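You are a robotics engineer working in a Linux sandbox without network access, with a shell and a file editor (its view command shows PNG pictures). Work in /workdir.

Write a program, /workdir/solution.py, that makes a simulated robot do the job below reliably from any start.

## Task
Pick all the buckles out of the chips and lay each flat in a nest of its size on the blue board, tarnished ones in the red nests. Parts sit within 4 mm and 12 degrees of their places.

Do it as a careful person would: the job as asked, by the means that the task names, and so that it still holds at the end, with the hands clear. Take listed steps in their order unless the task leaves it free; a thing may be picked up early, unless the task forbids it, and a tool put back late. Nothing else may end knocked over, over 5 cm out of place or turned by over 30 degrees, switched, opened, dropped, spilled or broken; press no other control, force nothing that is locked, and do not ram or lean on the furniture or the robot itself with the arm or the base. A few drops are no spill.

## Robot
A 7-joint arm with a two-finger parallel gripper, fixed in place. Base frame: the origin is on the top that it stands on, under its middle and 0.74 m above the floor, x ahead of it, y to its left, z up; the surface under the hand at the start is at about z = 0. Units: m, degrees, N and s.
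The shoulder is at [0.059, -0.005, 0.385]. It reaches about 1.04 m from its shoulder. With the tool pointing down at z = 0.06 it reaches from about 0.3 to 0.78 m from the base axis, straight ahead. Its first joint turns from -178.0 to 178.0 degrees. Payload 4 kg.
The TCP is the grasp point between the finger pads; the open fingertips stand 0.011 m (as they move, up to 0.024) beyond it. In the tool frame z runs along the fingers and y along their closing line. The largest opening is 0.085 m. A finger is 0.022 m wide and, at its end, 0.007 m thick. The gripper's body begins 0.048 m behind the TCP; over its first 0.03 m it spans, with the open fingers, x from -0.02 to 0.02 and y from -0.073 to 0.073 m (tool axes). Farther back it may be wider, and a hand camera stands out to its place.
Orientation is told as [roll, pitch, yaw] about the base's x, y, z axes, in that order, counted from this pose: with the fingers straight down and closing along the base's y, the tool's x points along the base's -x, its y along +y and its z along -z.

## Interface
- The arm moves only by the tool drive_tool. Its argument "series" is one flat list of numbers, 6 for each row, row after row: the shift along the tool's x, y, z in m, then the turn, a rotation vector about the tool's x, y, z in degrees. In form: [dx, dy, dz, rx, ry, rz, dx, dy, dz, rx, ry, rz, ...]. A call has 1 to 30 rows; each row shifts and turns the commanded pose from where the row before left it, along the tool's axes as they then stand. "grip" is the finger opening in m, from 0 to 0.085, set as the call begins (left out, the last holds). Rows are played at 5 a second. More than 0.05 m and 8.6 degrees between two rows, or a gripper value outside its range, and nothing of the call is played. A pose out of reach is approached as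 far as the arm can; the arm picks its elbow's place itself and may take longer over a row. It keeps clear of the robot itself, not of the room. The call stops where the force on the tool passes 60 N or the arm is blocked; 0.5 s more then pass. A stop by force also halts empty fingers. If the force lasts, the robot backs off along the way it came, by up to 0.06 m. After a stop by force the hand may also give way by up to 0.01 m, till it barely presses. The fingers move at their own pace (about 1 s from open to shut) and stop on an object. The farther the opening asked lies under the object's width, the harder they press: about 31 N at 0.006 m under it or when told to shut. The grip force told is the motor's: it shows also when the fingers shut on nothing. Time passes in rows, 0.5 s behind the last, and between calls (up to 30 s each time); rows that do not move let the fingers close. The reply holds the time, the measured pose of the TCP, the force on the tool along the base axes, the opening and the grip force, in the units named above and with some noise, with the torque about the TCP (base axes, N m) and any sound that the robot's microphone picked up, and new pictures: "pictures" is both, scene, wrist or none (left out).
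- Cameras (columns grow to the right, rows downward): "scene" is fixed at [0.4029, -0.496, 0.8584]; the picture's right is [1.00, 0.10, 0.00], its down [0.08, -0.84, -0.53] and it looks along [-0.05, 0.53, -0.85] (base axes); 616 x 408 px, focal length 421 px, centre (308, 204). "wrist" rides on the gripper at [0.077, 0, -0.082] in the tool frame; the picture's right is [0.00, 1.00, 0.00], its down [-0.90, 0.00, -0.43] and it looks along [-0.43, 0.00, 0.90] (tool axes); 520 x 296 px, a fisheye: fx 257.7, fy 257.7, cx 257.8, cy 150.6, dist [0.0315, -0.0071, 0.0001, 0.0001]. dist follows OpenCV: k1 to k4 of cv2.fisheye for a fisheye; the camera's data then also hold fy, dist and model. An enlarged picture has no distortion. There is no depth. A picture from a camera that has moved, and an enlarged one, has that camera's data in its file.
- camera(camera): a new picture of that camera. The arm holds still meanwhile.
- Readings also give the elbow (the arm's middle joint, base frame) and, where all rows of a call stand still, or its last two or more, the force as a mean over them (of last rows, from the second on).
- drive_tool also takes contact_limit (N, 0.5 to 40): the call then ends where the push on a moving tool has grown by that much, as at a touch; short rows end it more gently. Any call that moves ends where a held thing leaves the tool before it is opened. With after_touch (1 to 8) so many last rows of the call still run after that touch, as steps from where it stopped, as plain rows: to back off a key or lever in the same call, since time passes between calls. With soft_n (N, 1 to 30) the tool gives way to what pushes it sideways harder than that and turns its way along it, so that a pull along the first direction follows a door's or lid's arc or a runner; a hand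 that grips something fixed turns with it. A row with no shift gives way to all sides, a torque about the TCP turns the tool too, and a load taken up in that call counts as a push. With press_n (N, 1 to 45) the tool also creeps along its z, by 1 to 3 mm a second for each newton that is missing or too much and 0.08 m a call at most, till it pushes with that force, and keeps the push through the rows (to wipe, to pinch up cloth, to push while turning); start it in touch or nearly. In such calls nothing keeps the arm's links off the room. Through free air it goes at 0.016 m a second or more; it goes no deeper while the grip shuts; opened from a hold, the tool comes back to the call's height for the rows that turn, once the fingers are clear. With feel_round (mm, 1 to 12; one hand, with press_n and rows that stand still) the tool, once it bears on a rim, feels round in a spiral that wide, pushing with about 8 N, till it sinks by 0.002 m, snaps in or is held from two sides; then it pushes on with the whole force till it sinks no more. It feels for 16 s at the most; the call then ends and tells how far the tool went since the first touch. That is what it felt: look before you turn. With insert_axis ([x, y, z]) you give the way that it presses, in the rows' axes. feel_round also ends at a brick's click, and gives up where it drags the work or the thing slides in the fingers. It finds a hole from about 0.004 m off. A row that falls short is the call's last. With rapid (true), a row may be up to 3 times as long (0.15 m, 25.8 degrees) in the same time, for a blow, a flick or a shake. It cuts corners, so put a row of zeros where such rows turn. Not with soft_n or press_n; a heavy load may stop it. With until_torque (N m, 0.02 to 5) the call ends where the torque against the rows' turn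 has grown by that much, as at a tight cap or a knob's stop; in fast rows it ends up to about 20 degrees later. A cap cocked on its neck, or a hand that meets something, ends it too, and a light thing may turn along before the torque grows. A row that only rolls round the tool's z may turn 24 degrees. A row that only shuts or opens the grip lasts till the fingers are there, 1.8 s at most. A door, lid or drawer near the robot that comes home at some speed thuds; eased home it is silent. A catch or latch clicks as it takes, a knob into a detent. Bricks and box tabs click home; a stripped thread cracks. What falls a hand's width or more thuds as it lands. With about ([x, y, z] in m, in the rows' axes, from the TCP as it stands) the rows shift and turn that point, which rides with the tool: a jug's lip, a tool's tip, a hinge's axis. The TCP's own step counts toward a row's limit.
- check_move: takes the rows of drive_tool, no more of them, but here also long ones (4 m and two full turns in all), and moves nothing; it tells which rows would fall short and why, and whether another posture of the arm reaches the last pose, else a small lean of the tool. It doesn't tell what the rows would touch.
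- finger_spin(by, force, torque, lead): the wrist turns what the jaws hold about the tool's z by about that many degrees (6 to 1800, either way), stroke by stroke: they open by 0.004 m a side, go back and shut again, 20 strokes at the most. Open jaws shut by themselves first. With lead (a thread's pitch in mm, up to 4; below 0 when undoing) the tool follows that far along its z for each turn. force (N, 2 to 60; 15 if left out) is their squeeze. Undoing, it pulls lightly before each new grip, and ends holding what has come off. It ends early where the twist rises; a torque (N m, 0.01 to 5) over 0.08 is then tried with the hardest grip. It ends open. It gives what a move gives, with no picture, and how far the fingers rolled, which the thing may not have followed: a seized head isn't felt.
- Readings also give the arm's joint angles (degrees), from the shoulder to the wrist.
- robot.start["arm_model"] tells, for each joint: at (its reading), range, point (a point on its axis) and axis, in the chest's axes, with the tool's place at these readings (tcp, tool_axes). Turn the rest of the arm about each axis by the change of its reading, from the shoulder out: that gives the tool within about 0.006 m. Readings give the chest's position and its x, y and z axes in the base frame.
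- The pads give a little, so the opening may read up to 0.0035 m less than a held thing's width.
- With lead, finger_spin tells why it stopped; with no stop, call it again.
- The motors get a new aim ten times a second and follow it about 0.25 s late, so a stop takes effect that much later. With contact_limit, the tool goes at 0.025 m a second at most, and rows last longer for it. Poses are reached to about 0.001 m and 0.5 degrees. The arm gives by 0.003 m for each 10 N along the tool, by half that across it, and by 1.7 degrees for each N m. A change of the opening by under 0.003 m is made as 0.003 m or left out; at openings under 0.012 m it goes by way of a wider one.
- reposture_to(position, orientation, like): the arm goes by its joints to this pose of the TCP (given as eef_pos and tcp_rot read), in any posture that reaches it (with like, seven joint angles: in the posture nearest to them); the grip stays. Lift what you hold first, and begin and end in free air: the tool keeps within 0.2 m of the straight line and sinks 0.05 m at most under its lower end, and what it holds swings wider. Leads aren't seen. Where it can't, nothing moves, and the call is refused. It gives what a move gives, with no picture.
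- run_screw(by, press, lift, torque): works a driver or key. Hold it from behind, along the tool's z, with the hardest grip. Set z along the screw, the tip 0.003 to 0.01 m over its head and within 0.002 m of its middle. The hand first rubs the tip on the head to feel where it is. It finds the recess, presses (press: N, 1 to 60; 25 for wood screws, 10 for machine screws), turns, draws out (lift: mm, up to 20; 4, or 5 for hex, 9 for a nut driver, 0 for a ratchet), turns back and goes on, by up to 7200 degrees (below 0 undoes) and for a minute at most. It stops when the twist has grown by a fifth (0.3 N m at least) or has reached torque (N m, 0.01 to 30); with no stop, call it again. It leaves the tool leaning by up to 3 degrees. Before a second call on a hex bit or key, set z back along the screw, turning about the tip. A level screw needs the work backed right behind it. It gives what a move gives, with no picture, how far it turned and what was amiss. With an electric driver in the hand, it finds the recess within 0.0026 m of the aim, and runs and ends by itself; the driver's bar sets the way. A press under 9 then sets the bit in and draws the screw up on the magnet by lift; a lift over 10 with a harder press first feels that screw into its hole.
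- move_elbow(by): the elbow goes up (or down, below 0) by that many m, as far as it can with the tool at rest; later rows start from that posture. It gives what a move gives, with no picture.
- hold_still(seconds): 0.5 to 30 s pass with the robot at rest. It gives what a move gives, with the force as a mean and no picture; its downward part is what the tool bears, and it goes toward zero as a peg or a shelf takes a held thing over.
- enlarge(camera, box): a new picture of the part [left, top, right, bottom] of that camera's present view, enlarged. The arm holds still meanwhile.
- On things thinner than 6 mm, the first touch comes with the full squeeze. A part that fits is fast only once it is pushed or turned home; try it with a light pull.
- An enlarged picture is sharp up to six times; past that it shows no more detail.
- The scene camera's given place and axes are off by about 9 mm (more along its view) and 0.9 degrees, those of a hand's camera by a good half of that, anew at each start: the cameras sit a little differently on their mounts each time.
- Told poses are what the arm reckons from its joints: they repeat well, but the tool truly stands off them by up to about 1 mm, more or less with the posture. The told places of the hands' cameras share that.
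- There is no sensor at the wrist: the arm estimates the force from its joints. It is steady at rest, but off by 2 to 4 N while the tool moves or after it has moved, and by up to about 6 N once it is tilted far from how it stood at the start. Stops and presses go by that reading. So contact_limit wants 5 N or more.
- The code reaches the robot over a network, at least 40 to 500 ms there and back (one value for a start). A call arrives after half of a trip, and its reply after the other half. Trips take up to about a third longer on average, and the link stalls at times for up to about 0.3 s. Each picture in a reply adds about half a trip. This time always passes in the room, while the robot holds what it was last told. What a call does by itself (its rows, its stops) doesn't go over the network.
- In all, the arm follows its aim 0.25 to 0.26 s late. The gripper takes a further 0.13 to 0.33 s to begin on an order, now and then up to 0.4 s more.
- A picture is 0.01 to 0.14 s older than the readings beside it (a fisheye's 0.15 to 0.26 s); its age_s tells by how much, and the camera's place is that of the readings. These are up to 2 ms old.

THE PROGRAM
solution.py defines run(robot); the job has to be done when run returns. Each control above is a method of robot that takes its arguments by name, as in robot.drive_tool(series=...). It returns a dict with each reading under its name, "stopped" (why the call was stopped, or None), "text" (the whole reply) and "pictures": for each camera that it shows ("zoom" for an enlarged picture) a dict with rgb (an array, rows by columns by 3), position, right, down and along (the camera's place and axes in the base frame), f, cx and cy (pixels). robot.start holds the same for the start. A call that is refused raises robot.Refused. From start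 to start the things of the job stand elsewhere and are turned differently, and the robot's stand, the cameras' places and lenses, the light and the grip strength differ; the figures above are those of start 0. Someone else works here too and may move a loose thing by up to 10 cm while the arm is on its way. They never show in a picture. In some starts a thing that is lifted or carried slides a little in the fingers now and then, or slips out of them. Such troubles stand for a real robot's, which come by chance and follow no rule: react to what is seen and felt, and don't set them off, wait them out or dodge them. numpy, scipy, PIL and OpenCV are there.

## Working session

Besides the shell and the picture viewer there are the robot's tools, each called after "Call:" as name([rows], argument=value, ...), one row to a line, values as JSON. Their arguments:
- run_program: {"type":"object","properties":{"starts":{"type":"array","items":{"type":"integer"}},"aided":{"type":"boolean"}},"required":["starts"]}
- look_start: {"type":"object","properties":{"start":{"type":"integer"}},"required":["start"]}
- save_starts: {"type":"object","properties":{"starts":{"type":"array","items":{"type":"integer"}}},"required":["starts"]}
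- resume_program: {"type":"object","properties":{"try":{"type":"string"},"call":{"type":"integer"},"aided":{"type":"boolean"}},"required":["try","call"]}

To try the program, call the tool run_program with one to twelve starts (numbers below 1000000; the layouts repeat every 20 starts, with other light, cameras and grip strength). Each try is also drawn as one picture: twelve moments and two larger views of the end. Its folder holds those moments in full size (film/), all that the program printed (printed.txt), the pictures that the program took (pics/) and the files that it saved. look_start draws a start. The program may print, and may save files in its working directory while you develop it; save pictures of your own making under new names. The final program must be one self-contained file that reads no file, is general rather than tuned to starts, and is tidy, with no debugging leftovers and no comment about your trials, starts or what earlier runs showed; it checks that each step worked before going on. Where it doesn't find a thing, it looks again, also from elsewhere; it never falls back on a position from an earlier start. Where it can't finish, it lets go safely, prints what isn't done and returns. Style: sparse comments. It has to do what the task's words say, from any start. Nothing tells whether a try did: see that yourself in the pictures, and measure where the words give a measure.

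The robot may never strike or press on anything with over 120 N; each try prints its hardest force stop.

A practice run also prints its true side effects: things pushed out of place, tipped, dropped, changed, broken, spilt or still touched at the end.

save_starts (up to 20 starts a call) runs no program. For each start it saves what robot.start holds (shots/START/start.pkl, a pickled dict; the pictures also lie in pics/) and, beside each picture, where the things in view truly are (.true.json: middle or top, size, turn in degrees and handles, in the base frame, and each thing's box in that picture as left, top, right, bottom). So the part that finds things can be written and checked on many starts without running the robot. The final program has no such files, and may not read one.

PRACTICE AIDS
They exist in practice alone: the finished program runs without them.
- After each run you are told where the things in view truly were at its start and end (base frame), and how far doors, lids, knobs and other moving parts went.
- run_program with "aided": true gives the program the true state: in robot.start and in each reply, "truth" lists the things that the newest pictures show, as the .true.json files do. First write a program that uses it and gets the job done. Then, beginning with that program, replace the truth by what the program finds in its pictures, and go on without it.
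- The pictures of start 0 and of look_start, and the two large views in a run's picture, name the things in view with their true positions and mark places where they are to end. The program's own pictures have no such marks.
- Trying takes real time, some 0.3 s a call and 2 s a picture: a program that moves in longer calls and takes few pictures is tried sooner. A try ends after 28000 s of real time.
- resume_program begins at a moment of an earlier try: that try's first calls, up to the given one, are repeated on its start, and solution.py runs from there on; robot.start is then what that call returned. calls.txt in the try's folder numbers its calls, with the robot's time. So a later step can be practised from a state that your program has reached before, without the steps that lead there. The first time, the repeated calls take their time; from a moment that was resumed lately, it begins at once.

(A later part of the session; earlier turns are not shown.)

```bash
cd /workdir; cat src/g_grip.py
```

```text
# ---------------------------------------------------------------- grips

FAR_WALL = 0.0332
SHORTFALLS = np.array([0, 5, 8, 11, 14, 23, 26, 29, 36, 40, 44]) * MM


class Grip:
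    """Where the hand stands in a frame in which a buckle lies so; a rough grip may miss its widest points a little.

    The fingers close across the heading; their deepest point lies along it from the middle, and sink lower."""

    def __init__(self, size, heading, lean, along, sink, lie=np.eye(3), rough=False):
        rim, R = SHAPES[size].rim @ lie.T, aimed(heading, lean)
        self.size, self.heading, self.lean, self.along, self.sink, self.rough = size, heading, lean, along, sink, rough
        across = rim @ R[:, 1]
        self.width = np.ptp(across) + 0.25 * MM
        tip = fingertip(self.width)
        deepest = about('z', heading) @ (along, 0, -sink) + R[:, 1] * (across.max() + across.min()) / 2
        self.tool = Pose(deepest - R @ (-PAD * np.clip(lean / 25, -1, 1), 0, tip), R)
        local = self.tool.local(rim)
        depth = np.minimum(PAD - abs(local[:, 0]), tip - local[:, 2])
        slack = 1.2 * MM if rough else 0.2 * MM
        sides = [across > across.max() - slack, across < across.min() + slack]
        self.bite = min(depth[side].max() for side in sides)
        self.span = min((depth[side] > 0.2 * MM).sum() for side in sides) * 0.9 * SHAPES[size].scale

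    def fits(self, opening):
        return -1.6 * MM - PLAY * self.rough < opening - self.width < 1.6 * MM

    @property
    def weakness(self):
        return (max(0, 3.5 - self.bite / MM) + 0.25 * max(0, 8 - self.span / MM)
                + (abs(self.along) / SIZES[self.size][1] * 3) ** 2)

    def __repr__(self):  # DEV
        return f'<grip {"ROUGH " * self.rough}h {self.heading:.0f} lean {self.lean:.0f} along {self.along / MM:.1f} sink {self.sink / MM:.1f} bite {self.bite / MM:.1f} span {self.span / MM:.1f}>'  # DEV


def ways_out(room, tool, openings):
    """Poses through which the hand gets from just above the board into free air, the farthest first."""
    beyond = BASE_PLATE[1, :2] - tool.p[:2]
    for back in (UP, -tool.R[:, 2], unit(-tool.R[:, 2] * (1, 1, 0)), np.eye(3)[beyond.argmin()]):
        for reach in (0.04, 0.025):
            way = [tool.shifted(reach * back + 0.01 * UP), tool.shifted(reach * back), tool.shifted(reach / 3 * back)]
            if all(room.admits(pose, *openings) for pose in way):
                return way[:2]
    return None


def way_down(room, tool, *openings):
    """Poses through which the hand gets from free air to just above this one, or None."""
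    if not room.admits(tool, *openings):
        return None
    up = unit(UP - tool.R[:, 1] * tool.R[2, 1])
    way = [tool.shifted(lift * up) for lift in (0.035, 0.02, 0.012, 0.007)]
    if all(room.admits(pose, *openings) for pose in way[:3]):
        return way[:2]
    near = next((pose for pose in way[2:] if room.admits(pose, *openings)), None)
    out = near and ways_out(room, near, openings)
    return out and [*out, near]


class Placement:
    """How a hand that holds a buckle so brings it to a nest, or short of it where the base plate is in the way."""

    def __init__(self, room, nest, hold, width, short=0.0):
        self.nest, self.short, self.way = nest, short, None
        seated = room.board.pose @ nest.seat @ Pose((0, short, 0)) @ hold.inverse()
        openings = (width, width + PLAY)
        tips = seated(np.vstack([Hand.at(opening).tips for opening in openings]))
        self.clear = max(WALL_TOP - tips[:, 2].min(), WALL_TOP - REST) + 1.2 * MM
        self.drop = max(room.rise(tips), (WALL_TOP - REST) * (short > 0), 0) + 0.4 * MM
        near, release = seated.shifted(self.clear * UP), seated.shifted(self.drop * UP)
        if room.admits(near, width) and room.admits(release, *openings):
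            out = ways_out(room, near, openings)
            if out:
                self.way = [*out, near, release]
                tightest = min(room.body_gap(tool, width + PLAY) for tool in self.way)
                self.cost = (self.drop / 0.003 + (short > 0) * 5 + (short > 0.032) * 1 + short / 0.008
                             + max(0, 0.006 - tightest) / MM)


def best_placement_in(room, nest, hold, width):
    """The cheapest placement, or None. Only small buckles are laid short: they bridge the walls."""
    options = []
    for short in SHORTFALLS if nest.size == 'small' else [0]:
        placement = Placement(room, nest, hold, width, short)
        options += [placement] * bool(placement.way)
        if options and (len(options) == 3 or options[0].cost < 7):
            break
    return min(options, key=lambda option: option.cost, default=None)


def diagonals(size):
    rim = SHAPES[size].upper[:, :2]
    spans = rim[:, None] - rim[None]
    longest = spans.reshape(-1, 2)[np.linalg.norm(spans, axis=2).argmax()]
    return [sign * bearing(longest) + side for sign in (1, -1) for side in (90, -90)]


def table_grips(size):
    """The grips that can be taken of a buckle on the table, the firmest first."""
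    half, sink = SIZES[size][1] / 2, SIZES[size][2] / 2
    grips = [Grip(size, heading, lean, along * half, sink) for heading in (90, 270, 0, 180)
             for lean in (0, 35, 40, 44, 47, 50, 54, 58, 62) for along in np.arange(-0.375, 0.55, 0.125)]
    grips += [Grip(size, heading + off, lean, 0, sink) for heading in diagonals(size) for off in (-4, 0, 4)
              for lean in range(39, 64, 4)]
    return sorted((grip for grip in grips if grip.bite > 1.1 * MM), key=lambda grip: grip.weakness)


def nest_grips(room, nest):
    """The table grips with which a buckle gets to the nest, the best first, with their costs."""
    if nest.grips is None:
        options = []
        for grip in table_grips(nest.size):
            if len(options) > 5 and grip.weakness > min(cost for cost, _ in options) + 1:
                break
            placement = best_placement_in(room, nest, grip.tool.inverse(), grip.width)
            if placement:
                options.append((grip.weakness + placement.cost + max(0, grip.lean - 50) / 10, grip))
        nest.grips = sorted(options, key=lambda option: option[0])[:12]
        note('grips for', nest.kind, (nest.place[:2] / MM).round(), [(round(c, 1), g) for c, g in nest.grips[:1]])  # DEV
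    return nest.grips


def square_grips(room, buckle):
    """Grips across a buckle's sides or ends, with the tool's pose, how far it leans more than the buckle, and a cost."""
    frame, (_, length, thickness) = buckle.frame, SIZES[buckle.size]
    for heading in (90, 270, 0, 180):
        down = -frame.R[2] @ about('z', heading)
        upright = np.degrees(np.arctan2(-down[0], -down[2]))
        for extra, along, sink in itertools.product((0, 15, 30, 45, 60), np.arange(-0.75, 0.8, 0.125), (-1.5, 0, 1, 2.5)):
            grip = Grip(buckle.size, heading, upright + extra, along * length / 2, thickness / 2 + sink * MM)
            tool = frame @ grip.tool
            rise = room.rise(tool(Hand.at(grip.width + PLAY).tips)) if grip.bite > 1.1 * MM else np.inf
            if rise < 1.2 * MM:
                cost = 4 * abs(tool.R[2, 1]) + 1.5 * (heading % 180 == 0) + 0.3 * (heading == 270) + 0.3 * abs(along) + 2 * (sink < 0)
                yield grip, tool.shifted(max(rise - 0.3 * MM, 0) * UP), extra, cost


def rough_grips(room, buckle):
    """The same for grips from any side that close level, as deep as the ground allows or less."""
    level, size = Pose(buckle.pose.p, about('z', buckle.frame.yaw)), buckle.size
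    lie = level.R.T @ buckle.pose.R
    depth = 0.5 * MM - (buckle.shape.rim @ lie[2]).min()
    for heading, lean, along in itertools.product(range(0, 360, 15), (0, 25, 45, 62), np.linspace(-0.4, 0.4, 9) * SIZES[size][1]):
        deepest = Grip(size, heading, lean, along, depth, lie, True)
        if deepest.bite > 1.5 * MM:
            tips = (level @ deepest.tool)(Hand.at(deepest.width + PLAY).tips)
            for rise in np.arange(max(room.rise(tips), 0), depth + 2 * MM, 3 * MM):
                grip = Grip(size, heading, lean, along, depth - rise, lie, True)
                if grip.bite > 1.5 * MM:
                    yield grip, level @ grip.tool, lean, 4


def under_fingers(rows, tool, width):
    """Of rows of x, y, z and a weight, the weights of those that the fingers meet as they come down and close."""
    fingers = [box((-PAD, PAD), s * (width / 2 + np.array([0, 0.011])), (-0.02, fingertip(width))) for s in (-1, 1)]
    return rows[hidden(tool.local(tool.p - 9 * UP), tool.local(rows[:, :3]), fingers), 3]


def pick_grips(room, buckle, views, others):
    """The grips for a buckle wherever it lies, the best first, each with the tool's pose."""
    place, options = buckle.pose.p, []
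    in_tray = room.tray.holds(place)
    wished = 45 * (buckle.laden and not in_tray)  # a leaning grip can tip a lodged chip out
    grid = floor_grid(place, 0.07, MM, 0.012)
    chips = 0.25 * in_tray + colour_map(views, 'chip', grid)[0]
    seen = np.vstack([flat_tops(views[-1], place)[:None if in_tray else 0],
                      *(np.insert(other.outline[::3], 3, 0.4, 1) for other in others if apart(other.pose.p, place) < 0.09)])
    for grip, tool, lean, cost in itertools.chain(square_grips(room, buckle), rough_grips(room, buckle)):
        soles = tool(Hand.at(grip.width + PLAY).soles)
        column, row = ((soles - grid[0, 0])[:, :2] / MM).astype(int).clip(0, len(grid) - 1).T
        wading = (chips[row, column] * np.maximum(CHIP_TOP - soles[:, 2], 0)).mean() / MM
        met = under_fingers(seen, tool, grip.width)
        risk = met.max(initial=0) + 0.02 * met.sum() + under_fingers(room.snags, tool, grip.width).sum()
        cost += grip.weakness + 0.5 * wading + 12 * risk + abs(lean - wished) / (20 - wished / 3)
        options.append((cost, risk, grip, tool))
    taken = set()
    for cost, risk, grip, tool in sorted(options, key=lambda option: option[0]):
        if (grip.heading, grip.lean) not in taken and room.admits(tool, grip.width, grip.width + PLAY):
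            taken.add((grip.heading, grip.lean))
            note('  option', round(cost, 1), 'risk', round(risk, 2), 'of', len(options))  # DEV
            yield grip, tool


def push_ways(room, thing, shift):
    """Ways on which the shut fingers come down behind a thing and have room to push it so far."""
    ahead, hand, outline = unit(shift), Hand.at(0), thing.outline
    stances = [(turn_by, lean) for lean in (0, 30, 62) for turn_by in (0, 180, 90, -90, 45, -45, 135, -135)
               if not (lean == 30 and abs(turn_by) > 90 or lean == 62 and abs(turn_by) < 90)]
    for turn_by, lean in stances:
        R = aimed(bearing(shift) + turn_by, lean)
        foot = R @ (-PAD * (lean > 0), 0, fingertip(0))
        points = np.vstack([hand.tips, hand.fingers]) @ R.T - foot
        front = (points[points[:, 2] < np.ptp(outline[:, 2]) + MM] @ ahead).max()
        run_up = outline.mean(0) @ ahead - (outline @ ahead).min() + front + 0.003
        first = Pose((outline.mean(0) - run_up * ahead) * (1, 1, 0) - foot, R)
        last = first.shifted(shift + 0.003 * ahead)
        rise = max(room.rise(hand.tips @ R.T + place) for place in np.linspace(first.p, last.p, 10)) + 0.3 * MM
        first, last = first.shifted(rise * UP), last.shifted(rise * UP)
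        way = rise < outline[:, 2].max() - 1.5 * MM and room.admits(last, 0) and way_down(room, first, 0)
        if way:
            yield [*way, first, last]


def drag_ways(room, thing, shift):
    """Ways on which the shut fingers come down on a thing, best with a corner that catches in a slot, and draw it so far."""
    frame, tips = about('z', bearing(shift)), Hand.at(0).tips
    spots = [thing.hook, *(thing.pose.p + frame @ (x, y, 0) * MM for x, y in ((0, 0), (5, 0), (10, 0), (5, 7), (5, -7)))]
    stances = [(lean, roll) for roll in (20, -20, 0) for lean in (30, 45, 62)] + [(0, 0)]
    for spot, (lean, roll), turn_by in itertools.product(spots, stances, (0, 45, -45, 90, -90, 180)):
        R = aimed(bearing(shift) + turn_by, lean) @ about('z', roll)
        foot = R @ tips[tips @ R[2] < (tips @ R[2]).min() + 1e-5].mean(0)
        first = Pose(spot - foot, R)
        last = first.shifted(shift)
        if all(room.rise(first.shifted(s * shift)(tips)) < MM for s in np.linspace(0, 1, 7)) and room.admits(last, 0):
            way = way_down(room, first, 0)
            if way:
                yield [*way, first, last]


def flat_lean(hold):
    """The lean of the hand at which a buckle held so lies level."""
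    return np.degrees(np.arctan2(hold.R[0, 2], -hold.R[2, 2]))


def stroke_for(lying, size):
    """Where a push on a buckle that lies so in a nest's frame meets it and ends, and which way it faces."""
    (width, half, _), yaw = SIZES[size] / 2, np.radians(lying.yaw)
    middle = lying.p[0] - np.clip(0.6 * (lying.p[0] - half * yaw), -1.5 * MM, 1.5 * MM)
    lying = Pose((middle, *lying.p[1:]), lying.R)
    if abs(lying.yaw) > 9 and lying.p[1] < 0.01:  # its front corner is caught beside the nest
        side = -np.sign(yaw)
        corner = lying((0.78 * side * width, 0.88 * half, 0))
        return corner, corner - (0.006 * side, MM, 0), -45 * side
    tail, front = lying((0, half, 0)), lying((0, -0.8 * half, 0))
    contact = tail + (np.clip(half * yaw + 0.5 * front[0], -0.005, 0.005), 0, 0)
    if tail[1] > FAR_WALL + 1.5 * MM:
        depth = max(tail[1] - 0.016, FAR_WALL - 0.5 * MM)
    else:
        depth = tail[1] - 0.0085 if lying.p[1] > 0.0125 else half - 2.5 * MM
    return contact, np.array([contact[0] + np.clip(0.5 * (front[0] - tail[0]), -0.003, 0.003), depth, 0]), 0


def shove_ways(room, start, end, facing):
    """Poses that bring the shut fingertips' leading edge from the start to the end, as near that facing as can be."""
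    ways = []
    for skew, lean in itertools.product(range(-60, 61, 3), (45, 50, 55, 58, 61, 63, 65, 66, 67, 68)):
        R = aimed(room.board.pose.yaw + 90 + skew, lean)
        lead = R @ (0.003 - PAD, 0.0045 * np.clip((skew - facing) / 6, -1, 1), fingertip(0))
        lead[2] = R[2] @ (-PAD, 0, fingertip(0))
        first, last = Pose(start - lead, R), Pose(end - lead, R)
        if room.admits(last, 0) and room.admits(first, 0):
            tightest = min(room.body_gap(pose, 0) for pose in (first, last))
            ways.append((abs(skew - facing) + abs(lean - 60) / 3 + 4 * max(0, 6 - tightest / MM), len(ways), first, last))
    for _, _, first, last in sorted(ways):
        above = first.shifted((OVER_WALL + 0.002 - start[2]) * UP)
        out = ways_out(room, above, (0,))
        if out:
            yield [*out, above, first, last]


def resting(short):
    """How a buckle lies that is so far short of its seat: seated, tipped in, or across the walls."""
    shorts = np.array([2.4, 2.5, 12, 18.5, 19.5, 26, 44]) * MM
    lift, tilt = np.interp(short, shorts, (0, 3.7, 4.2, 5.6, 6, 6, 5)), np.interp(short, shorts, (0, 12, 14, 18, 4, 0, -5))
    return Pose((0, short, lift * MM), about('x', tilt))
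```

```bash
cd /workdir; sed -n 205,445p src/h_job.py
```

```text
        return buckle.at(buckle.frame if lead > 0 else buckle.frame @ FLIPPED).refit(views), abs(lead) > 0.1

    def examine(self, buckle, views):
        """A buckle on the table, with the side that is up and whether it is clear of chips."""
        (buckle, sure), length = self.check_side(buckle, views), SIZES[buckle.size][1]
        things = self.watch(views[-1], buckle.pose.p, 0.75 * length + 0.03)
        buckle.clean = ((sure or buckle.tries > 8) and buckle.frame.tilt < 6 and not buckle.laden
                        and all(apart(thing.pose.p, buckle.pose.p) > 0.65 * length + 0.015 for thing in things))
        note('  examined', buckle, 'things', len(things), 'clean', buckle.clean)  # DEV
        if buckle.clean:
            level = Pose((*buckle.pose.p[:2], SIZES[buckle.size][2] / 2), about('z', buckle.frame.yaw))
            buckle.pose = level if buckle.face_up else level @ FLIPPED
        return buckle

    # -------- moving one buckle

    def handle(self, expected):
        """Brings a buckle one step on; wherever it ends up it is among the loose ones until it is seen seated."""
        room, board = self.room, self.room.board
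        expected.tries += 1
        buckle, views = self.inspect(expected)
        needed = 0.2 if room.tray.holds(buckle.pose.p) or expected.steep and buckle.steep else 0.35
        if count_near([other.pose.p for other in self.seated], buckle.pose.p):
            needed = 0.45
        missing = buckle.score < needed or buckle.is_one_of(self.seated, views[0])
        if missing and expected.guesses and expected.misses < 2:
            expected.misses += 1
            return
        self.loose.remove(expected)
        if missing:
            self.doubts += [expected.pose.p] * (not room.tray.holds(expected.pose.p))
            if expected.score > 0.35 or expected.guesses:
                self.scan_round(expected.pose.p)
            return
        self.loose.append(buckle)
        for nest in self.open_nests(buckle.kind):
            if apart(board.pose(nest.place), buckle.pose.p) > 0.048:
                continue
            lying = (board.seen_in(views[-1], buckle.pose.p) @ nest.seat).inverse() @ buckle.pose
            note('  by nest', (nest.place[:2] / MM).round(), (lying.p / MM).round(1), round(lying.yaw, 1), round(lying.tilt, 1), truth(self, buckle.pose.p, nest))  # DEV
            if (abs(lying.p) < np.array([2.8, 2.8, 2.3]) * MM).all() and lying.tilt < 6 and abs(lying.yaw) < 8:
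                if not buckle.clean:
                    self.loose[-1] = buckle = self.check_side(buckle, views)[0]
                if buckle.face_up:
                    nest.buckle, buckle.clean = buckle, True
                    self.loose.remove(buckle)
                    return
            elif buckle.shoves < MOST_SHOVES and self.shove(buckle, nest, lying):
                return
        if self.on_table(buckle):
            buckle.clean = False
            if room.is_open(buckle.pose.p) and not buckle.steep:
                self.loose[-1] = buckle = self.examine(buckle, views)
        if self.has_to_wait(buckle) or (self.on_table(buckle) and not buckle.clean and self.fresh_strays and buckle.tries % 3):
            return
        nest = self.pick(buckle, views)
        if not (self.arm.held.clean and buckle.face_up and self.place(nest)):
            self.set_down()

    def target(self, kind):
        """The free nest of that kind that is easiest to reach and has been tried least."""
        nests = [nest for nest in self.free_nests(kind) if nest_grips(self.room, nest)]
        return min(nests, key=lambda nest: (nest.tries // 3, nest.grips[0][0]), default=None)

    def grip_options(self, buckle, views):
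        """Grips with their tool poses and the nest that they are meant for, the best first."""
        if self.on_table(buckle) and buckle.clean and buckle.misses % 3 < 2:
            nest, grips = self.target(buckle.kind) if buckle.face_up else None, []
            if nest:
                grips = [grip for cost, grip in nest.grips if cost < nest.grips[0][0] + 2]
                grips = np.roll(grips, -(nest.tries // 2))
            elif not buckle.face_up:
                grips = [Grip(buckle.size, heading, 62, 0, SIZES[buckle.size][2] / 2) for heading in (90, 270)]
            for grip in grips:
                if self.room.rise((buckle.frame @ grip.tool)(Hand.at(grip.width + PLAY).tips)) < 1.2 * MM:
                    yield nest, grip, buckle.frame @ grip.tool
        others = [other for other in self.loose + self.seated if other is not buckle]
        options = pick_grips(self.room, buckle, views, others)
        skip = 0 if self.room.tray.holds(buckle.pose.p) else buckle.misses % 3
        yield from ((None, grip, tool) for grip, tool in itertools.islice(options, skip, None))

    def pick(self, buckle, views):
        """Lifts the buckle; returns the nest that the grip was chosen for, if any."""
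        arm, room = self.arm, self.room

        def journeys():
            for nest, grip, tool in self.grip_options(buckle, views):
                way = way_down(room, tool, grip.width + PLAY)
                if way:
                    opening = grip.width + (0.03 if room.admits(way[0], grip.width + 0.03) else PLAY)
                    yield (way[0], [*way[1:], tool], opening), (nest, grip, [*way, tool])

        choice = buckle.misses % 5 < 4 and arm.reach(itertools.islice(journeys(), 12))
        if not choice:
            buckle.misses, buckle.clean = buckle.misses + 1, False
            buckle.pose = buckle.pose.shifted(self.shift(buckle))
            raise Setback('the buckle has to be shifted first')
        nest, grip, way = choice
        note('  grip', grip, 'for', nest and (nest.place[:2] / MM).round())  # DEV
        view, shift = arm.close_view(buckle.pose.p, 0.75 * SIZES[buckle.size][1] + 0.008), np.zeros(3)
        if buckle.exposed(view)[0].mean() > 0.6:
            again = buckle.refit([view], shift=0.002, depth=0.0005, tilt=0.03)
            note('  again', again)  # DEV
            if again.score < 0.35 * buckle.score:
                buckle.misses += 1
                raise Setback('the buckle has moved')
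            shift = (again.pose.p - buckle.pose.p) * (1, 1, 0)
        way = [pose.shifted(shift) for pose in way]
        in_tray = room.tray.holds(buckle.pose.p)
        sunken = in_tray and (buckle.misses or way[-1](Hand.at(grip.width).soles)[:, 2].min() < CHIP_TOP - 0.5 * MM)
        gripped, closed = self.close_on(grip, way), arm.pose
        if not gripped or sunken and not arm.ease_up(way[-2].p[2]):
            self.note_miss(buckle, closed(Hand.at(grip.width + PLAY).soles), views)
            arm.grip(grip.width + PLAY)
            raise Setback('the fingers missed')
        hold = closed.inverse() @ buckle.pose.shifted(shift)
        self.loose.remove(buckle)
        arm.held, arm.held_width = buckle.at(Pose(hold.p * (1, 0, 1), hold.R)), arm.opening
        arm.held.shoves, arm.held.misses, arm.held.guesses = 0, 0, []
        arm.held.clean = buckle.clean and not (sunken or buckle.laden or grip.rough)
        arm.back_out()
        if in_tray and not grip.rough:
            arm.insist(arm.grip(grip.width - SQUEEZE))
            note('  squeezed', round(arm.opening / MM, 1), arm.reply['grip_force'])  # DEV
        if buckle.laden or in_tray:
            if not arm.held.clean:
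                self.shed()
            if not grip.rough:
                self.check_hold(0.15)
        return nest

    def close_on(self, grip, way):
        """Goes down the way and grips, among chips only lightly; tells whether the buckle is between the fingers."""
        arm, room, (near, tool) = self.arm, self.room, way[-2:]
        arm.way_back = way[-2::-1]
        arm.follow([], rest=1, grip=grip.width + PLAY)
        if len(way) > 3:
            arm.insist(arm.move_through(way[1:-1], 0.005, contact_limit=12))
        arm.insist(arm.settle(near, contact_limit=12))
        arm.move(tool, 0.0025, rest=2, contact_limit=12)
        if arm.pose.p[2] - tool.p[2] < 2.5 * MM:
            arm.close_gently(grip.width - PINCH * (1 + grip.rough))
            if grip.fits(arm.opening) and not (grip.rough or room.tray.holds(tool.p)):
                arm.grip(grip.width - SQUEEZE)
            elif grip.fits(arm.opening) and 1 < arm.reply['grip_force'] < 4.5:
                arm.grip(arm.opening - PINCH - 0.5 * MM)
        note('  closed', round(arm.opening / MM, 1), 'of', round(grip.width / MM, 1), 'high', round((arm.pose.p - tool.p)[2] / MM, 1), arm.reply['grip_force'])  # DEV
        return grip.fits(arm.opening) and arm.reply['grip_force'] > 4

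    def note_miss(self, buckle, soles, views):
        """Keeps in mind where the fingers stood, since a chip may have been in their way."""
        buckle.misses += 1
        if self.room.tray.holds(buckle.pose.p):
            weights = 0.1 + colour_map(views, 'chip', soles[None] + 2 * MM * UP)[0][0]
            self.room.snags = np.vstack([self.room.snags, np.c_[soles + 2 * MM * UP, 0.8 * weights / weights.sum()]])

    def shift(self, thing):
        """Pushes or draws what lies out of the fingers' reach toward open ground; returns how far it may have gone."""
        arm, room, place = self.arm, self.room, thing.pose.p
        shifts = [about('z', angle) @ (length, 0, 0) for angle in range(0, 360, 15) for length in (0.02, 0.04, 0.06)]
        shifts.sort(key=lambda shift: room.hindrance(place, shift) + 0.002 * arm.random.normal())
        methods = (drag_ways, push_ways) if count_near(self.shifted, place) % 3 == 2 else (push_ways, drag_ways)
        ways = ((method, way) for start in (0, 12, 24) for method in methods for shift in shifts[start:start + 12]
                for way in itertools.islice(method(room, thing, shift), 0, 4, 3))
        choice = arm.reach(itertools.islice((((way[0], way[1:], 0), (method, way)) for method, way in ways), 10))
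        if not choice:
            return np.zeros(3)
        method, (*way, first, last) = choice
        note('  DRAG', method.__name__, (place / MM).round(), ((last.p - first.p) / MM).round(), 'lean', np.degrees(np.linalg.norm(lean_and_heading(first.R)[0])).round(), 'turn', round(wrap(lean_and_heading(first.R)[1] - bearing(last.p - first.p))))  # DEV
        self.shifted.append(place)
        self.doubts, arm.way_back = [], way[::-1]
        arm.insist(arm.move_through([*way[1:], first.shifted(0.006 * UP)], 0.005, contact_limit=8))
        if method is push_ways:
            arm.skim(first, last, 0.006)
        else:
            arm.scrape(first.shifted(np.clip(room.rise(first(Hand.at(0).tips)) + 0.5 * MM, -0.008, 0) * UP), last.p - first.p)
        moved = (arm.pose.p - first.p) * (1, 1, 0)
        arm.way_back = way_down(room, first.shifted(moved), 0) or [pose.shifted(moved) for pose in way]
        arm.way_back.reverse()
        arm.back_out()
        return 0.85 * moved

    def shed(self):
        """Tips the held buckle over the tray and shakes it, so that chips on it fall back."""
        arm, room = self.arm, self.room
        heading, centre = lean_and_heading(arm.pose.R)[1], arm.pose(arm.held.pose.p)
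        inside = room.tray.pose(room.tray.pose.local(centre).clip((-0.11, -0.07, 0.05), (0.11, 0.07, 0.05)))
        leans = (-45, -30, 62) if wrap(2 * flat_lean(arm.held.pose)) > 16 else (62, 55, -45)
        for lean, turn_by in itertools.product(leans, (0, 45, -45, 90, -90, 135, -135, 180)):
            R = aimed(heading + turn_by, lean)
            tipped = Pose(inside - R @ arm.held.pose.p, R)
            if (abs(R[2] @ arm.held.pose.R[:, 2]) < 0.8 and room.admits(tipped, arm.opening)
                    and 10 < winding(tipped) < 350 and arm.travel(tipped)):
                note('  shed', lean, round(flat_lean(arm.held.pose)))  # DEV
                arm.insist(arm.follow([tipped.shifted(s * 0.006 * R[:, 0]) for s in (1, -1, 1, -1, 0)], rest=2))
                return

    def check_hold(self, doubt):
        """Measures where the buckle sits in the fingers; a change has to gain more score than doubt."""
        arm = self.arm
        expected = arm.held.at(arm.pose @ arm.held.pose)
        view = arm.close_view(expected.pose.p + 0.012 * arm.pose.R[:, 2], 0.75 * SIZES[expected.size][1] + 0.016)
        seen = expected.refit([view], depth=0.001)
        if seen.score < 0.7:
            seen = max(seen, find_held(view, expected), key=lambda buckle: buckle.score)
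        change = expected.pose.inverse() @ seen.pose  # DEV
        note('  held', seen, 'was', round(expected.judge([view]).score, 2), 'change', (change.p / MM).round(1), np.degrees(turn_vector(change.R)).round(1), truth(self, seen.pose.p))  # DEV
        if seen.score < 0.2:
            raise Setback('no buckle shows in the fingers')
        if seen.score > max(0.3, expected.judge([view]).score + doubt):
            arm.held.pose = arm.pose.inverse() @ seen.pose
        return view

    def place(self, planned):
        """Lays the held buckle in a nest, or short of it, if the grip allows it."""
        arm, room = self.arm, self.room
        if planned:
            planned.tries += 1
            options = [best_placement_in(room, planned, arm.held.pose, arm.opening)]
        else:
            options = [Placement(room, nest, arm.held.pose, arm.opening) for nest in self.free_nests(arm.held.kind)]
            options = sorted((p for p in options if p.way and p.drop < HIGHEST_DROP), key=lambda p: p.cost)
        placement = arm.reach(((p.way[0], p.way[1:]), p) for p in options if p)
        if placement is None:
            return False
        nest, (free, far, near, _) = placement.nest, placement.way
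        nest.tries += not planned
        note('  place', nest.kind, (nest.place[:2] / MM).round(), 'drop', round(placement.drop / MM, 1), 'short', placement.short)  # DEV
        rim = arm.held.outline[::4]
        look = next((pose for pose in between(near, far, 0.005, 6) + [free]
                     if not hidden(pose(CAMERA.p), pose(rim), [BASE_PLATE]).any()), free)
        arm.way_back = [far, free]
        arm.insist(arm.move_through([far, look], rest=2))
        view = self.check_hold(0)
        board = room.board.seen_in(view, room.board.pose(nest.place))
        note('  board off', ((room.board.pose.local(board(nest.place)) - nest.place) / MM).round(1))  # DEV
        placement = best_placement_in(room, nest, arm.held.pose, arm.opening)
        if placement is None or placement.drop > HIGHEST_DROP:
            arm.back_out()
            return False
        note('  final drop', round(placement.drop / MM, 1), 'short', placement.short, 'gap', round(min(room.body_gap(t, arm.opening + PLAY) for t in placement.way) / MM, 1))  # DEV
```

```bash
cd /workdir; cat src/f_arm.py
```

```text
# ---------------------------------------------------------------- moving and looking

class Setback(Exception):
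    """A step did not work; the job can go on from a new look."""


class Arm:
    def __init__(self, robot, room):
        self.robot, self.room = robot, room
        self.reply = robot.start
        self.mount, self.gains = np.zeros(6), np.ones(3)
        self.held, self.held_width = None, 0.0
        self.way_back = []
        self.random = np.random.default_rng(0)
        self.wound = 180 + self.reply['joint angles'][6]
        self.track_winding()

    @property
    def pose(self):
        R = Rotation.from_euler('xyz', self.reply['tcp_rot'], degrees=True).as_matrix()
        return Pose(self.reply['eef_pos'], R @ DOWN)

    @property
    def tip(self):
        return self.pose((0, 0, fingertip(self.opening)))

    @property
    def opening(self):
        return float(np.clip(self.reply['width'], 0, WIDE_OPEN))

    @property
    def lost(self):
        return self.held is not None and bool(self.opening < self.held_width - 3.5 * MM or self.reply['grip_force'] < 1)

    def track_winding(self, path=()):
        for pose in [*path, self.pose]:
            self.wound += wrap(winding(pose) - self.wound)

    def follow(self, path, rest=0, grip=None, **options):
        """Drives through the poses; returns why it stopped short, if it did."""
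        if grip is not None:
            options['grip'] = float(np.clip(grip, 0, WIDE_OPEN))
        path = [pose for a, b in zip([self.pose, *path], path) for pose in short_steps(a, b)]
        rows = rows_along(self.pose, path) + [[0.0] * 6] * rest
        for i in range(0, len(rows), 30):
            try:
                self.reply = self.robot.drive_tool(series=sum(rows[i:i + 30], []), **options)
            except self.robot.Refused as refusal:
                raise Setback(refusal)
            options.pop('grip', None)
            done = path[i:i + 30]
            misses = [np.linalg.norm(pose.p - self.pose.p) + 0.03 * np.linalg.norm(pose.R - self.pose.R) for pose in done]
            stopped = (self.reply['stopped'] or 'the buckle has slipped out' * self.lost
                       or 'the arm fell short' * bool(done and misses[-1] > 0.01))
            if stopped and done:
                done = done[:int(np.argmin(misses))]
            self.track_winding(done)
            note('    at', self.pose.p.round(4), self.reply['tcp_rot'], 'h', round(self.wound), 'q', np.round(self.reply['joint angles']).astype(int), 'F', self.reply['force'], 'w', self.reply['width'], self.reply['grip_force'], 'e', ((self.pose.p - [self.pose, *done][-1].p) / MM).round(1), (stopped or '')[:140], '' if stopped or not done or np.linalg.norm(self.pose.p - done[-1].p) < 0.002 else ('SHORT', [(k, str(v)[:150]) for k, v in self.reply.items() if k not in robot_keys(self)]))  # DEV
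            if 'thud' in self.reply['text'] or 'sound' in self.reply['text']: note('SOUND', [x for x in self.reply['text'].splitlines() if 'thud' in x or 'sound' in x])  # DEV
            if stopped:
                return stopped
        return None

    def move(self, goal, step=0.03, **options):
        return self.follow(between(self.pose, goal, step, 6), **options)

    def move_through(self, stops, step=0.012, **options):
        return self.follow([p for a, b in zip([self.pose, *stops], stops) for p in between(a, b, step, 6)], **options)

    def back_out(self):
        """Leaves a narrow place by the way noted for it."""
        if self.way_back:
            self.insist(self.move_through(self.way_back))
            self.way_back = []

    def settle(self, goal, step=0.01, tolerance=0.4 * MM, **options):
        for _ in range(3):
            miss = self.pose.inverse() @ goal
            if np.linalg.norm(miss.p) < tolerance and np.linalg.norm(turn_vector(miss.R)) < 0.006:
                break
            stopped = self.move(goal, step, rest=1, **options)
            if stopped:
                return stopped
        return None

    def skim(self, first, last, slack):
        """Pushes as low as the first pose toward the last, and higher each time that it is stopped short."""
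        back = unit((first.p - last.p) * (1, 1, 0))
        for _ in range(3):
            if self.settle(first, MM, 0.35 * MM, contact_limit=6):
                self.move(self.pose.shifted(0.5 * MM * UP), rest=1)
                first = self.pose
            level, height = last.at_height(first.p[2]), self.pose.p[2]
            stopped = self.move_through([level.shifted(0.004 * back), level.shifted(-MM * UP)], 0.002, rest=1, contact_limit=7)
            left, place = max((self.pose.p - last.p) @ back, 0), self.pose
            note('    stroke', round((height - last.p[2]) / MM, 1), 'to', round((place.p[2] - last.p[2]) / MM, 1), 'left', round(left / MM, 1), 'F', round(self.reply['force'] @ back, 1), 'stop' * bool(stopped))  # DEV
            self.move(place.shifted((0.003 + left * (not stopped)) * back + 1.5 * MM * UP), 0.004, rest=1)
            if left < slack:
                return
            first = Pose(place.p + 0.004 * back, last.R).at_height(max(height + 0.5 * MM, last.p[2]))

    def scrape(self, lowest, shift):
        """Goes down to the pose or presses on what is met before it, and then moves sideways."""
        if self.move(lowest, 0.0015, rest=1, contact_limit=6) or self.pose.p[2] > lowest.p[2] + 0.5 * MM:
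            self.move(self.pose.shifted(-0.002 * UP), rest=1)
        self.move(self.pose.shifted(shift), 0.004, contact_limit=15)

    def ease_up(self, height):
        """Lifts what the fingers hold, edging aside where it is caught under an upright chip; tells whether it came free."""
        self.follow([self.pose.shifted(MM * UP)], rest=2)
        unloaded = np.array(self.reply['force'])
        self.move(self.pose.at_height(height), 0.004, rest=1, contact_limit=8)
        for _ in range(36):
            if self.reply['grip_force'] < 1 or self.pose.p[2] > height - 0.002:
                break
            push = self.reply['force'] - unloaded
            aside = unit((push + self.random.normal(size=3)) * (1, 1, 0))
            caught = push[2] < -7 or np.hypot(*push[:2]) > 7
            self.follow([self.pose.shifted(0.0015 * aside if caught else 0.002 * UP)], rest=2)
            note('    ease', push.round(1), caught)  # DEV
        return self.reply['grip_force'] >= 1 and self.pose.p[2] > height - 0.002

    def grip(self, opening):
        return self.follow([], rest=2, grip=opening)

    def close_gently(self, least, step=PINCH):
        """Narrows the fingers step by step until they touch, since a hard grip shoots a chip away."""
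        for opening in np.arange(least, self.opening - 3 * MM, step)[::-1]:
            self.grip(opening)
            if self.reply['grip_force'] > 1.5:
                return

    def can_follow(self, path):
        """Asks the controller; long paths are thinned to the rows that it takes."""
        keep = np.unique(np.linspace(0, len(path) - 1, min(len(path), 30)).round().astype(int))
        try:
            reply = self.robot.check_move(series=sum(rows_along(self.pose, [path[i] for i in keep]), []))
        except self.robot.Refused:
            return False
        if reply.get('would fall short'): note('    check:', str(reply['would fall short'])[:160])  # DEV
        return not reply.get('would fall short')

    def routes(self, goal, end, opening):
        """Free ways to the goal that end with this winding: straight, or through stops that grow from both ends.

        At first they also keep the elbow well ahead, and a load away from the base, where it would be hard to pick up."""
        load = self.held.outline[::4] if self.held else np.zeros((0, 3))
        first, last = (self.pose, self.wound), (goal, end)

        def leeway(pose):
            beside = base_gap(pose.at_height(BASE_PLATE[0, 2]).p[None])[0] if self.held else 1
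            return np.array([self.room.clearance(pose, opening, load), elbow_lead(pose), beside])

        at_ends = [(pose.p, leeway(pose) - (MM, 0.01, 0.01)) for pose in (self.pose, goal)]

        def free(pose):
            eased = [least + np.array([0.1, 0.2, 0.2]) * np.linalg.norm(pose.p - place) for place, least in at_ends]
            return within_reach(pose) and (leeway(pose) > np.min([wished, *eased], axis=0)).all()

        def linked(a, b):
            poses = way_between(a, b, 0.018, 4)[:-1]
            return all(map(free, poses[2::4] + poses[::4] + poses[1::2]))

        def reaching(tree, stop):
            near = tree[:1] + sorted(tree[1:], key=lambda branch: effort(branch[-1], stop))[:2]
            return next((branch for branch in near if linked(branch[-1], stop)), None)

        heads, tails = [[first]], [[last]]
        for wished, spreads in (((0.012, 0.13, 0.08), (0.02, 0.05)), ((0.012, 0, -1), (0.03, 0.06, 0.09, 0.12))):
            if linked(first, last):
                yield way_between(first, last)
            for spread in spreads:
                for stop in filter(lambda stop: free(stop[0]), stops_between(first, last, 40, spread, self.random)):
                    head, tail = reaching(heads, stop), reaching(tails, stop)
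                    if head and tail:
                        stops = [*head, stop, *tail[::-1]]
                        yield [pose for a, b in zip(stops, stops[1:]) for pose in way_between(a, b)]
                    elif head or tail:
                        (heads if head else tails).append([*(head or tail), stop])

    def lift_elbow(self, allowed_sag):
        sag = (SHOULDER + high_elbow(self.pose))[2] - self.reply['elbow'][2]
        if sag > allowed_sag:
            with contextlib.suppress(self.robot.Refused):
                self.reply = self.robot.move_elbow(by=float(min(sag, 0.3)))
            note('    elbow', round(sag, 3), 'to', round((SHOULDER + high_elbow(self.pose))[2] - self.reply['elbow'][2], 3), np.round(self.reply['joint angles']).astype(int), self.reply['t'], self.reply['stopped'])  # DEV

    def drive(self, path, grip):
        """Follows a route in stages and lifts the elbow where it sags, so that the forearm keeps off the card and the walls."""
        sheet = self.room.sheet
        while path:
            close = [elbow_lead(pose) < 0.13 or bool(sheet and sheet.gap(wrist_of(pose)[None])[0] < 0.1) for pose in path[:12]]
            count = max(3, np.argmax(close)) if any(close) else 12
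            self.insist(self.follow(path[:count], int(count >= len(path)), grip))
            path, grip = path[count:], None
            self.lift_elbow(0.02 if any(close) else np.clip(0.4 * self.room.gap(np.array([self.reply['elbow']]))[0], 0.04, 0.18))

    def inch(self, path, grip):
        """Follows a route in short stages with the elbow lifted before each, as far as the arm can."""
        note('  INCH')  # DEV
        for i in range(0, len(path), 4):
            self.lift_elbow(0.01)
            if not self.can_follow(path[i:i + 4]):
                return False
            self.insist(self.follow(path[i:i + 4], 0, grip))
        self.lift_elbow(0.01)
        return True

    def travel(self, goal, then=(), grip=None, persist=False):
        """Goes to the goal if there is a way from which the arm can go on through the further poses."""
        onward = [pose for a, b in zip([goal, *then], then) for pose in between(a, b, 0.03, 8)]
        ends = [end for end in winding(goal) + np.array([-360, 0, 360]) if -25 < end < 400]
        refused = []
        for end in sorted(ends, key=lambda end: abs(end - self.wound) + 8 * max(0, 25 - end) + 5 * max(0, end - 365)):
            for path in itertools.islice(self.routes(goal, end, self.opening if grip is None else grip), 2):
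                if self.can_follow(path + onward):
                    self.drive(path, grip)
                    return True
                refused.append(path)
        return bool(persist and refused) and self.inch(refused[0], grip) and self.can_follow([goal, *onward])

    def reach(self, options):
        """Of pairs of a journey and its purpose, makes the first journey that has a way, if need be from the plain posture."""
        tried = []
        for journey, purpose in options:
            if self.travel(*journey, persist=len(tried) % 4 == 0):
                return purpose
            tried.append((journey, purpose))
        if tried:
            self.straighten()
        return next((purpose for journey, purpose in tried if self.travel(*journey)), None)

    @property
    def flipped(self):
        joints = self.reply['joint angles']
        return joints[1] < 0 or abs(joints[2]) > 110 or abs(joints[4]) > 90

    def straighten(self):
        """Takes the plain posture again, high over the tray."""
        joints = self.reply['joint angles']  # DEV
        place, heading = self.room.tray.pose((0, -0.03, 0.27)), lean_and_heading(self.pose.R)[1]
        if any(self.travel(Pose(place, aimed(heading + turn_by))) for turn_by in (0, 90, -90)):
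            side = float(bearing(place - SHOULDER))
            with contextlib.suppress(self.robot.Refused):
                self.reply = self.robot.reposture_to(position=place.tolist(), orientation=[0, 0, wrap(side + 180)],
                                                     like=[side, 20, 0, 110, 0, 50, 0])
                self.wound = 180
            self.track_winding()
        note('STRAIGHTEN', np.round(joints), np.round(self.reply['joint angles']), self.reply['stopped'])  # DEV

    @staticmethod
    def insist(stopped):
        if stopped:
            raise Setback(stopped)

    def view_by(self, control, name, **arguments):
        """A wrist picture, taken once the arm has come to rest."""
        self.reply = self.robot.hold_still(seconds=0.5)
        reply = control(camera='wrist', **arguments)
        self.shot = reply  # DEV
        return View(reply['pictures'][name], self.pose, self.opening, self.mount, self.gains)

    def wide_view(self):
        return self.view_by(self.robot.camera, 'wrist')

    def close_view(self, point, radius):
        """An enlarged wrist picture of a ball round the point."""
        lens = View(self.robot.start['pictures']['wrist'])
        camera = self.pose @ CAMERA
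        half = int(np.clip(lens.f * np.arctan(radius / np.linalg.norm(point - camera.p)), 44, lens.size[1] // 2))
        x, y = np.clip(lens.project(point, camera), half, lens.size - half).astype(int).tolist()
        return self.view_by(self.robot.enlarge, 'zoom', box=[x - half, y - half, x + half, y + half])

    def viewpoints(self, point, distance, heading=None, slant=0.0):
        """Tool poses that show the point above the fingers; slant is the wished angle from straight down."""
        heading = lean_and_heading(self.pose.R)[1] if heading is None else heading
        sight = CAMERA.R @ about('x', 10)[:, 2]
        options = sorted((abs(change) + 3 * abs(extra) + 200 * (scale - 1), change, extra, scale)
                         for change in range(-180, 180, 15) for extra in (0, -10, 10, 20, 30, 45, 60, -20, -30)
                         for scale in (1, 1.25, 1.6))
        for lead, (_, change, extra, scale) in itertools.product((0.13, 0.06), options):
            R = aimed(heading + change, 15.5 - slant - extra)
            tool = Pose(point - R @ (CAMERA.p + sight * distance * scale), R)
            if (within_reach(tool) and elbow_lead(tool) > lead and 10 < winding(tool)
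                    and self.room.clearance(tool, WIDE_OPEN) > 0.015
                    and not hidden(tool(CAMERA.p), point + 0.02 * np.r_[np.eye(3)[:2], -np.eye(3)[:2]], [BASE_PLATE]).any()):
                yield tool

    def face(self, point, distance, heading=None, slant=0.0):
        for tool in itertools.islice(self.viewpoints(point, distance, heading, slant), 0, 40, 4):
            try:
                if self.travel(tool, grip=WIDE_OPEN):
                    return
            except Setback:
                self.lift_elbow(0.01)
        raise Setback('no place to look from')

    def look_at(self, point, distance, radius, heading=None, slant=0.0):
        self.face(point, distance, heading, slant)
        return self.close_view(point, radius)
```

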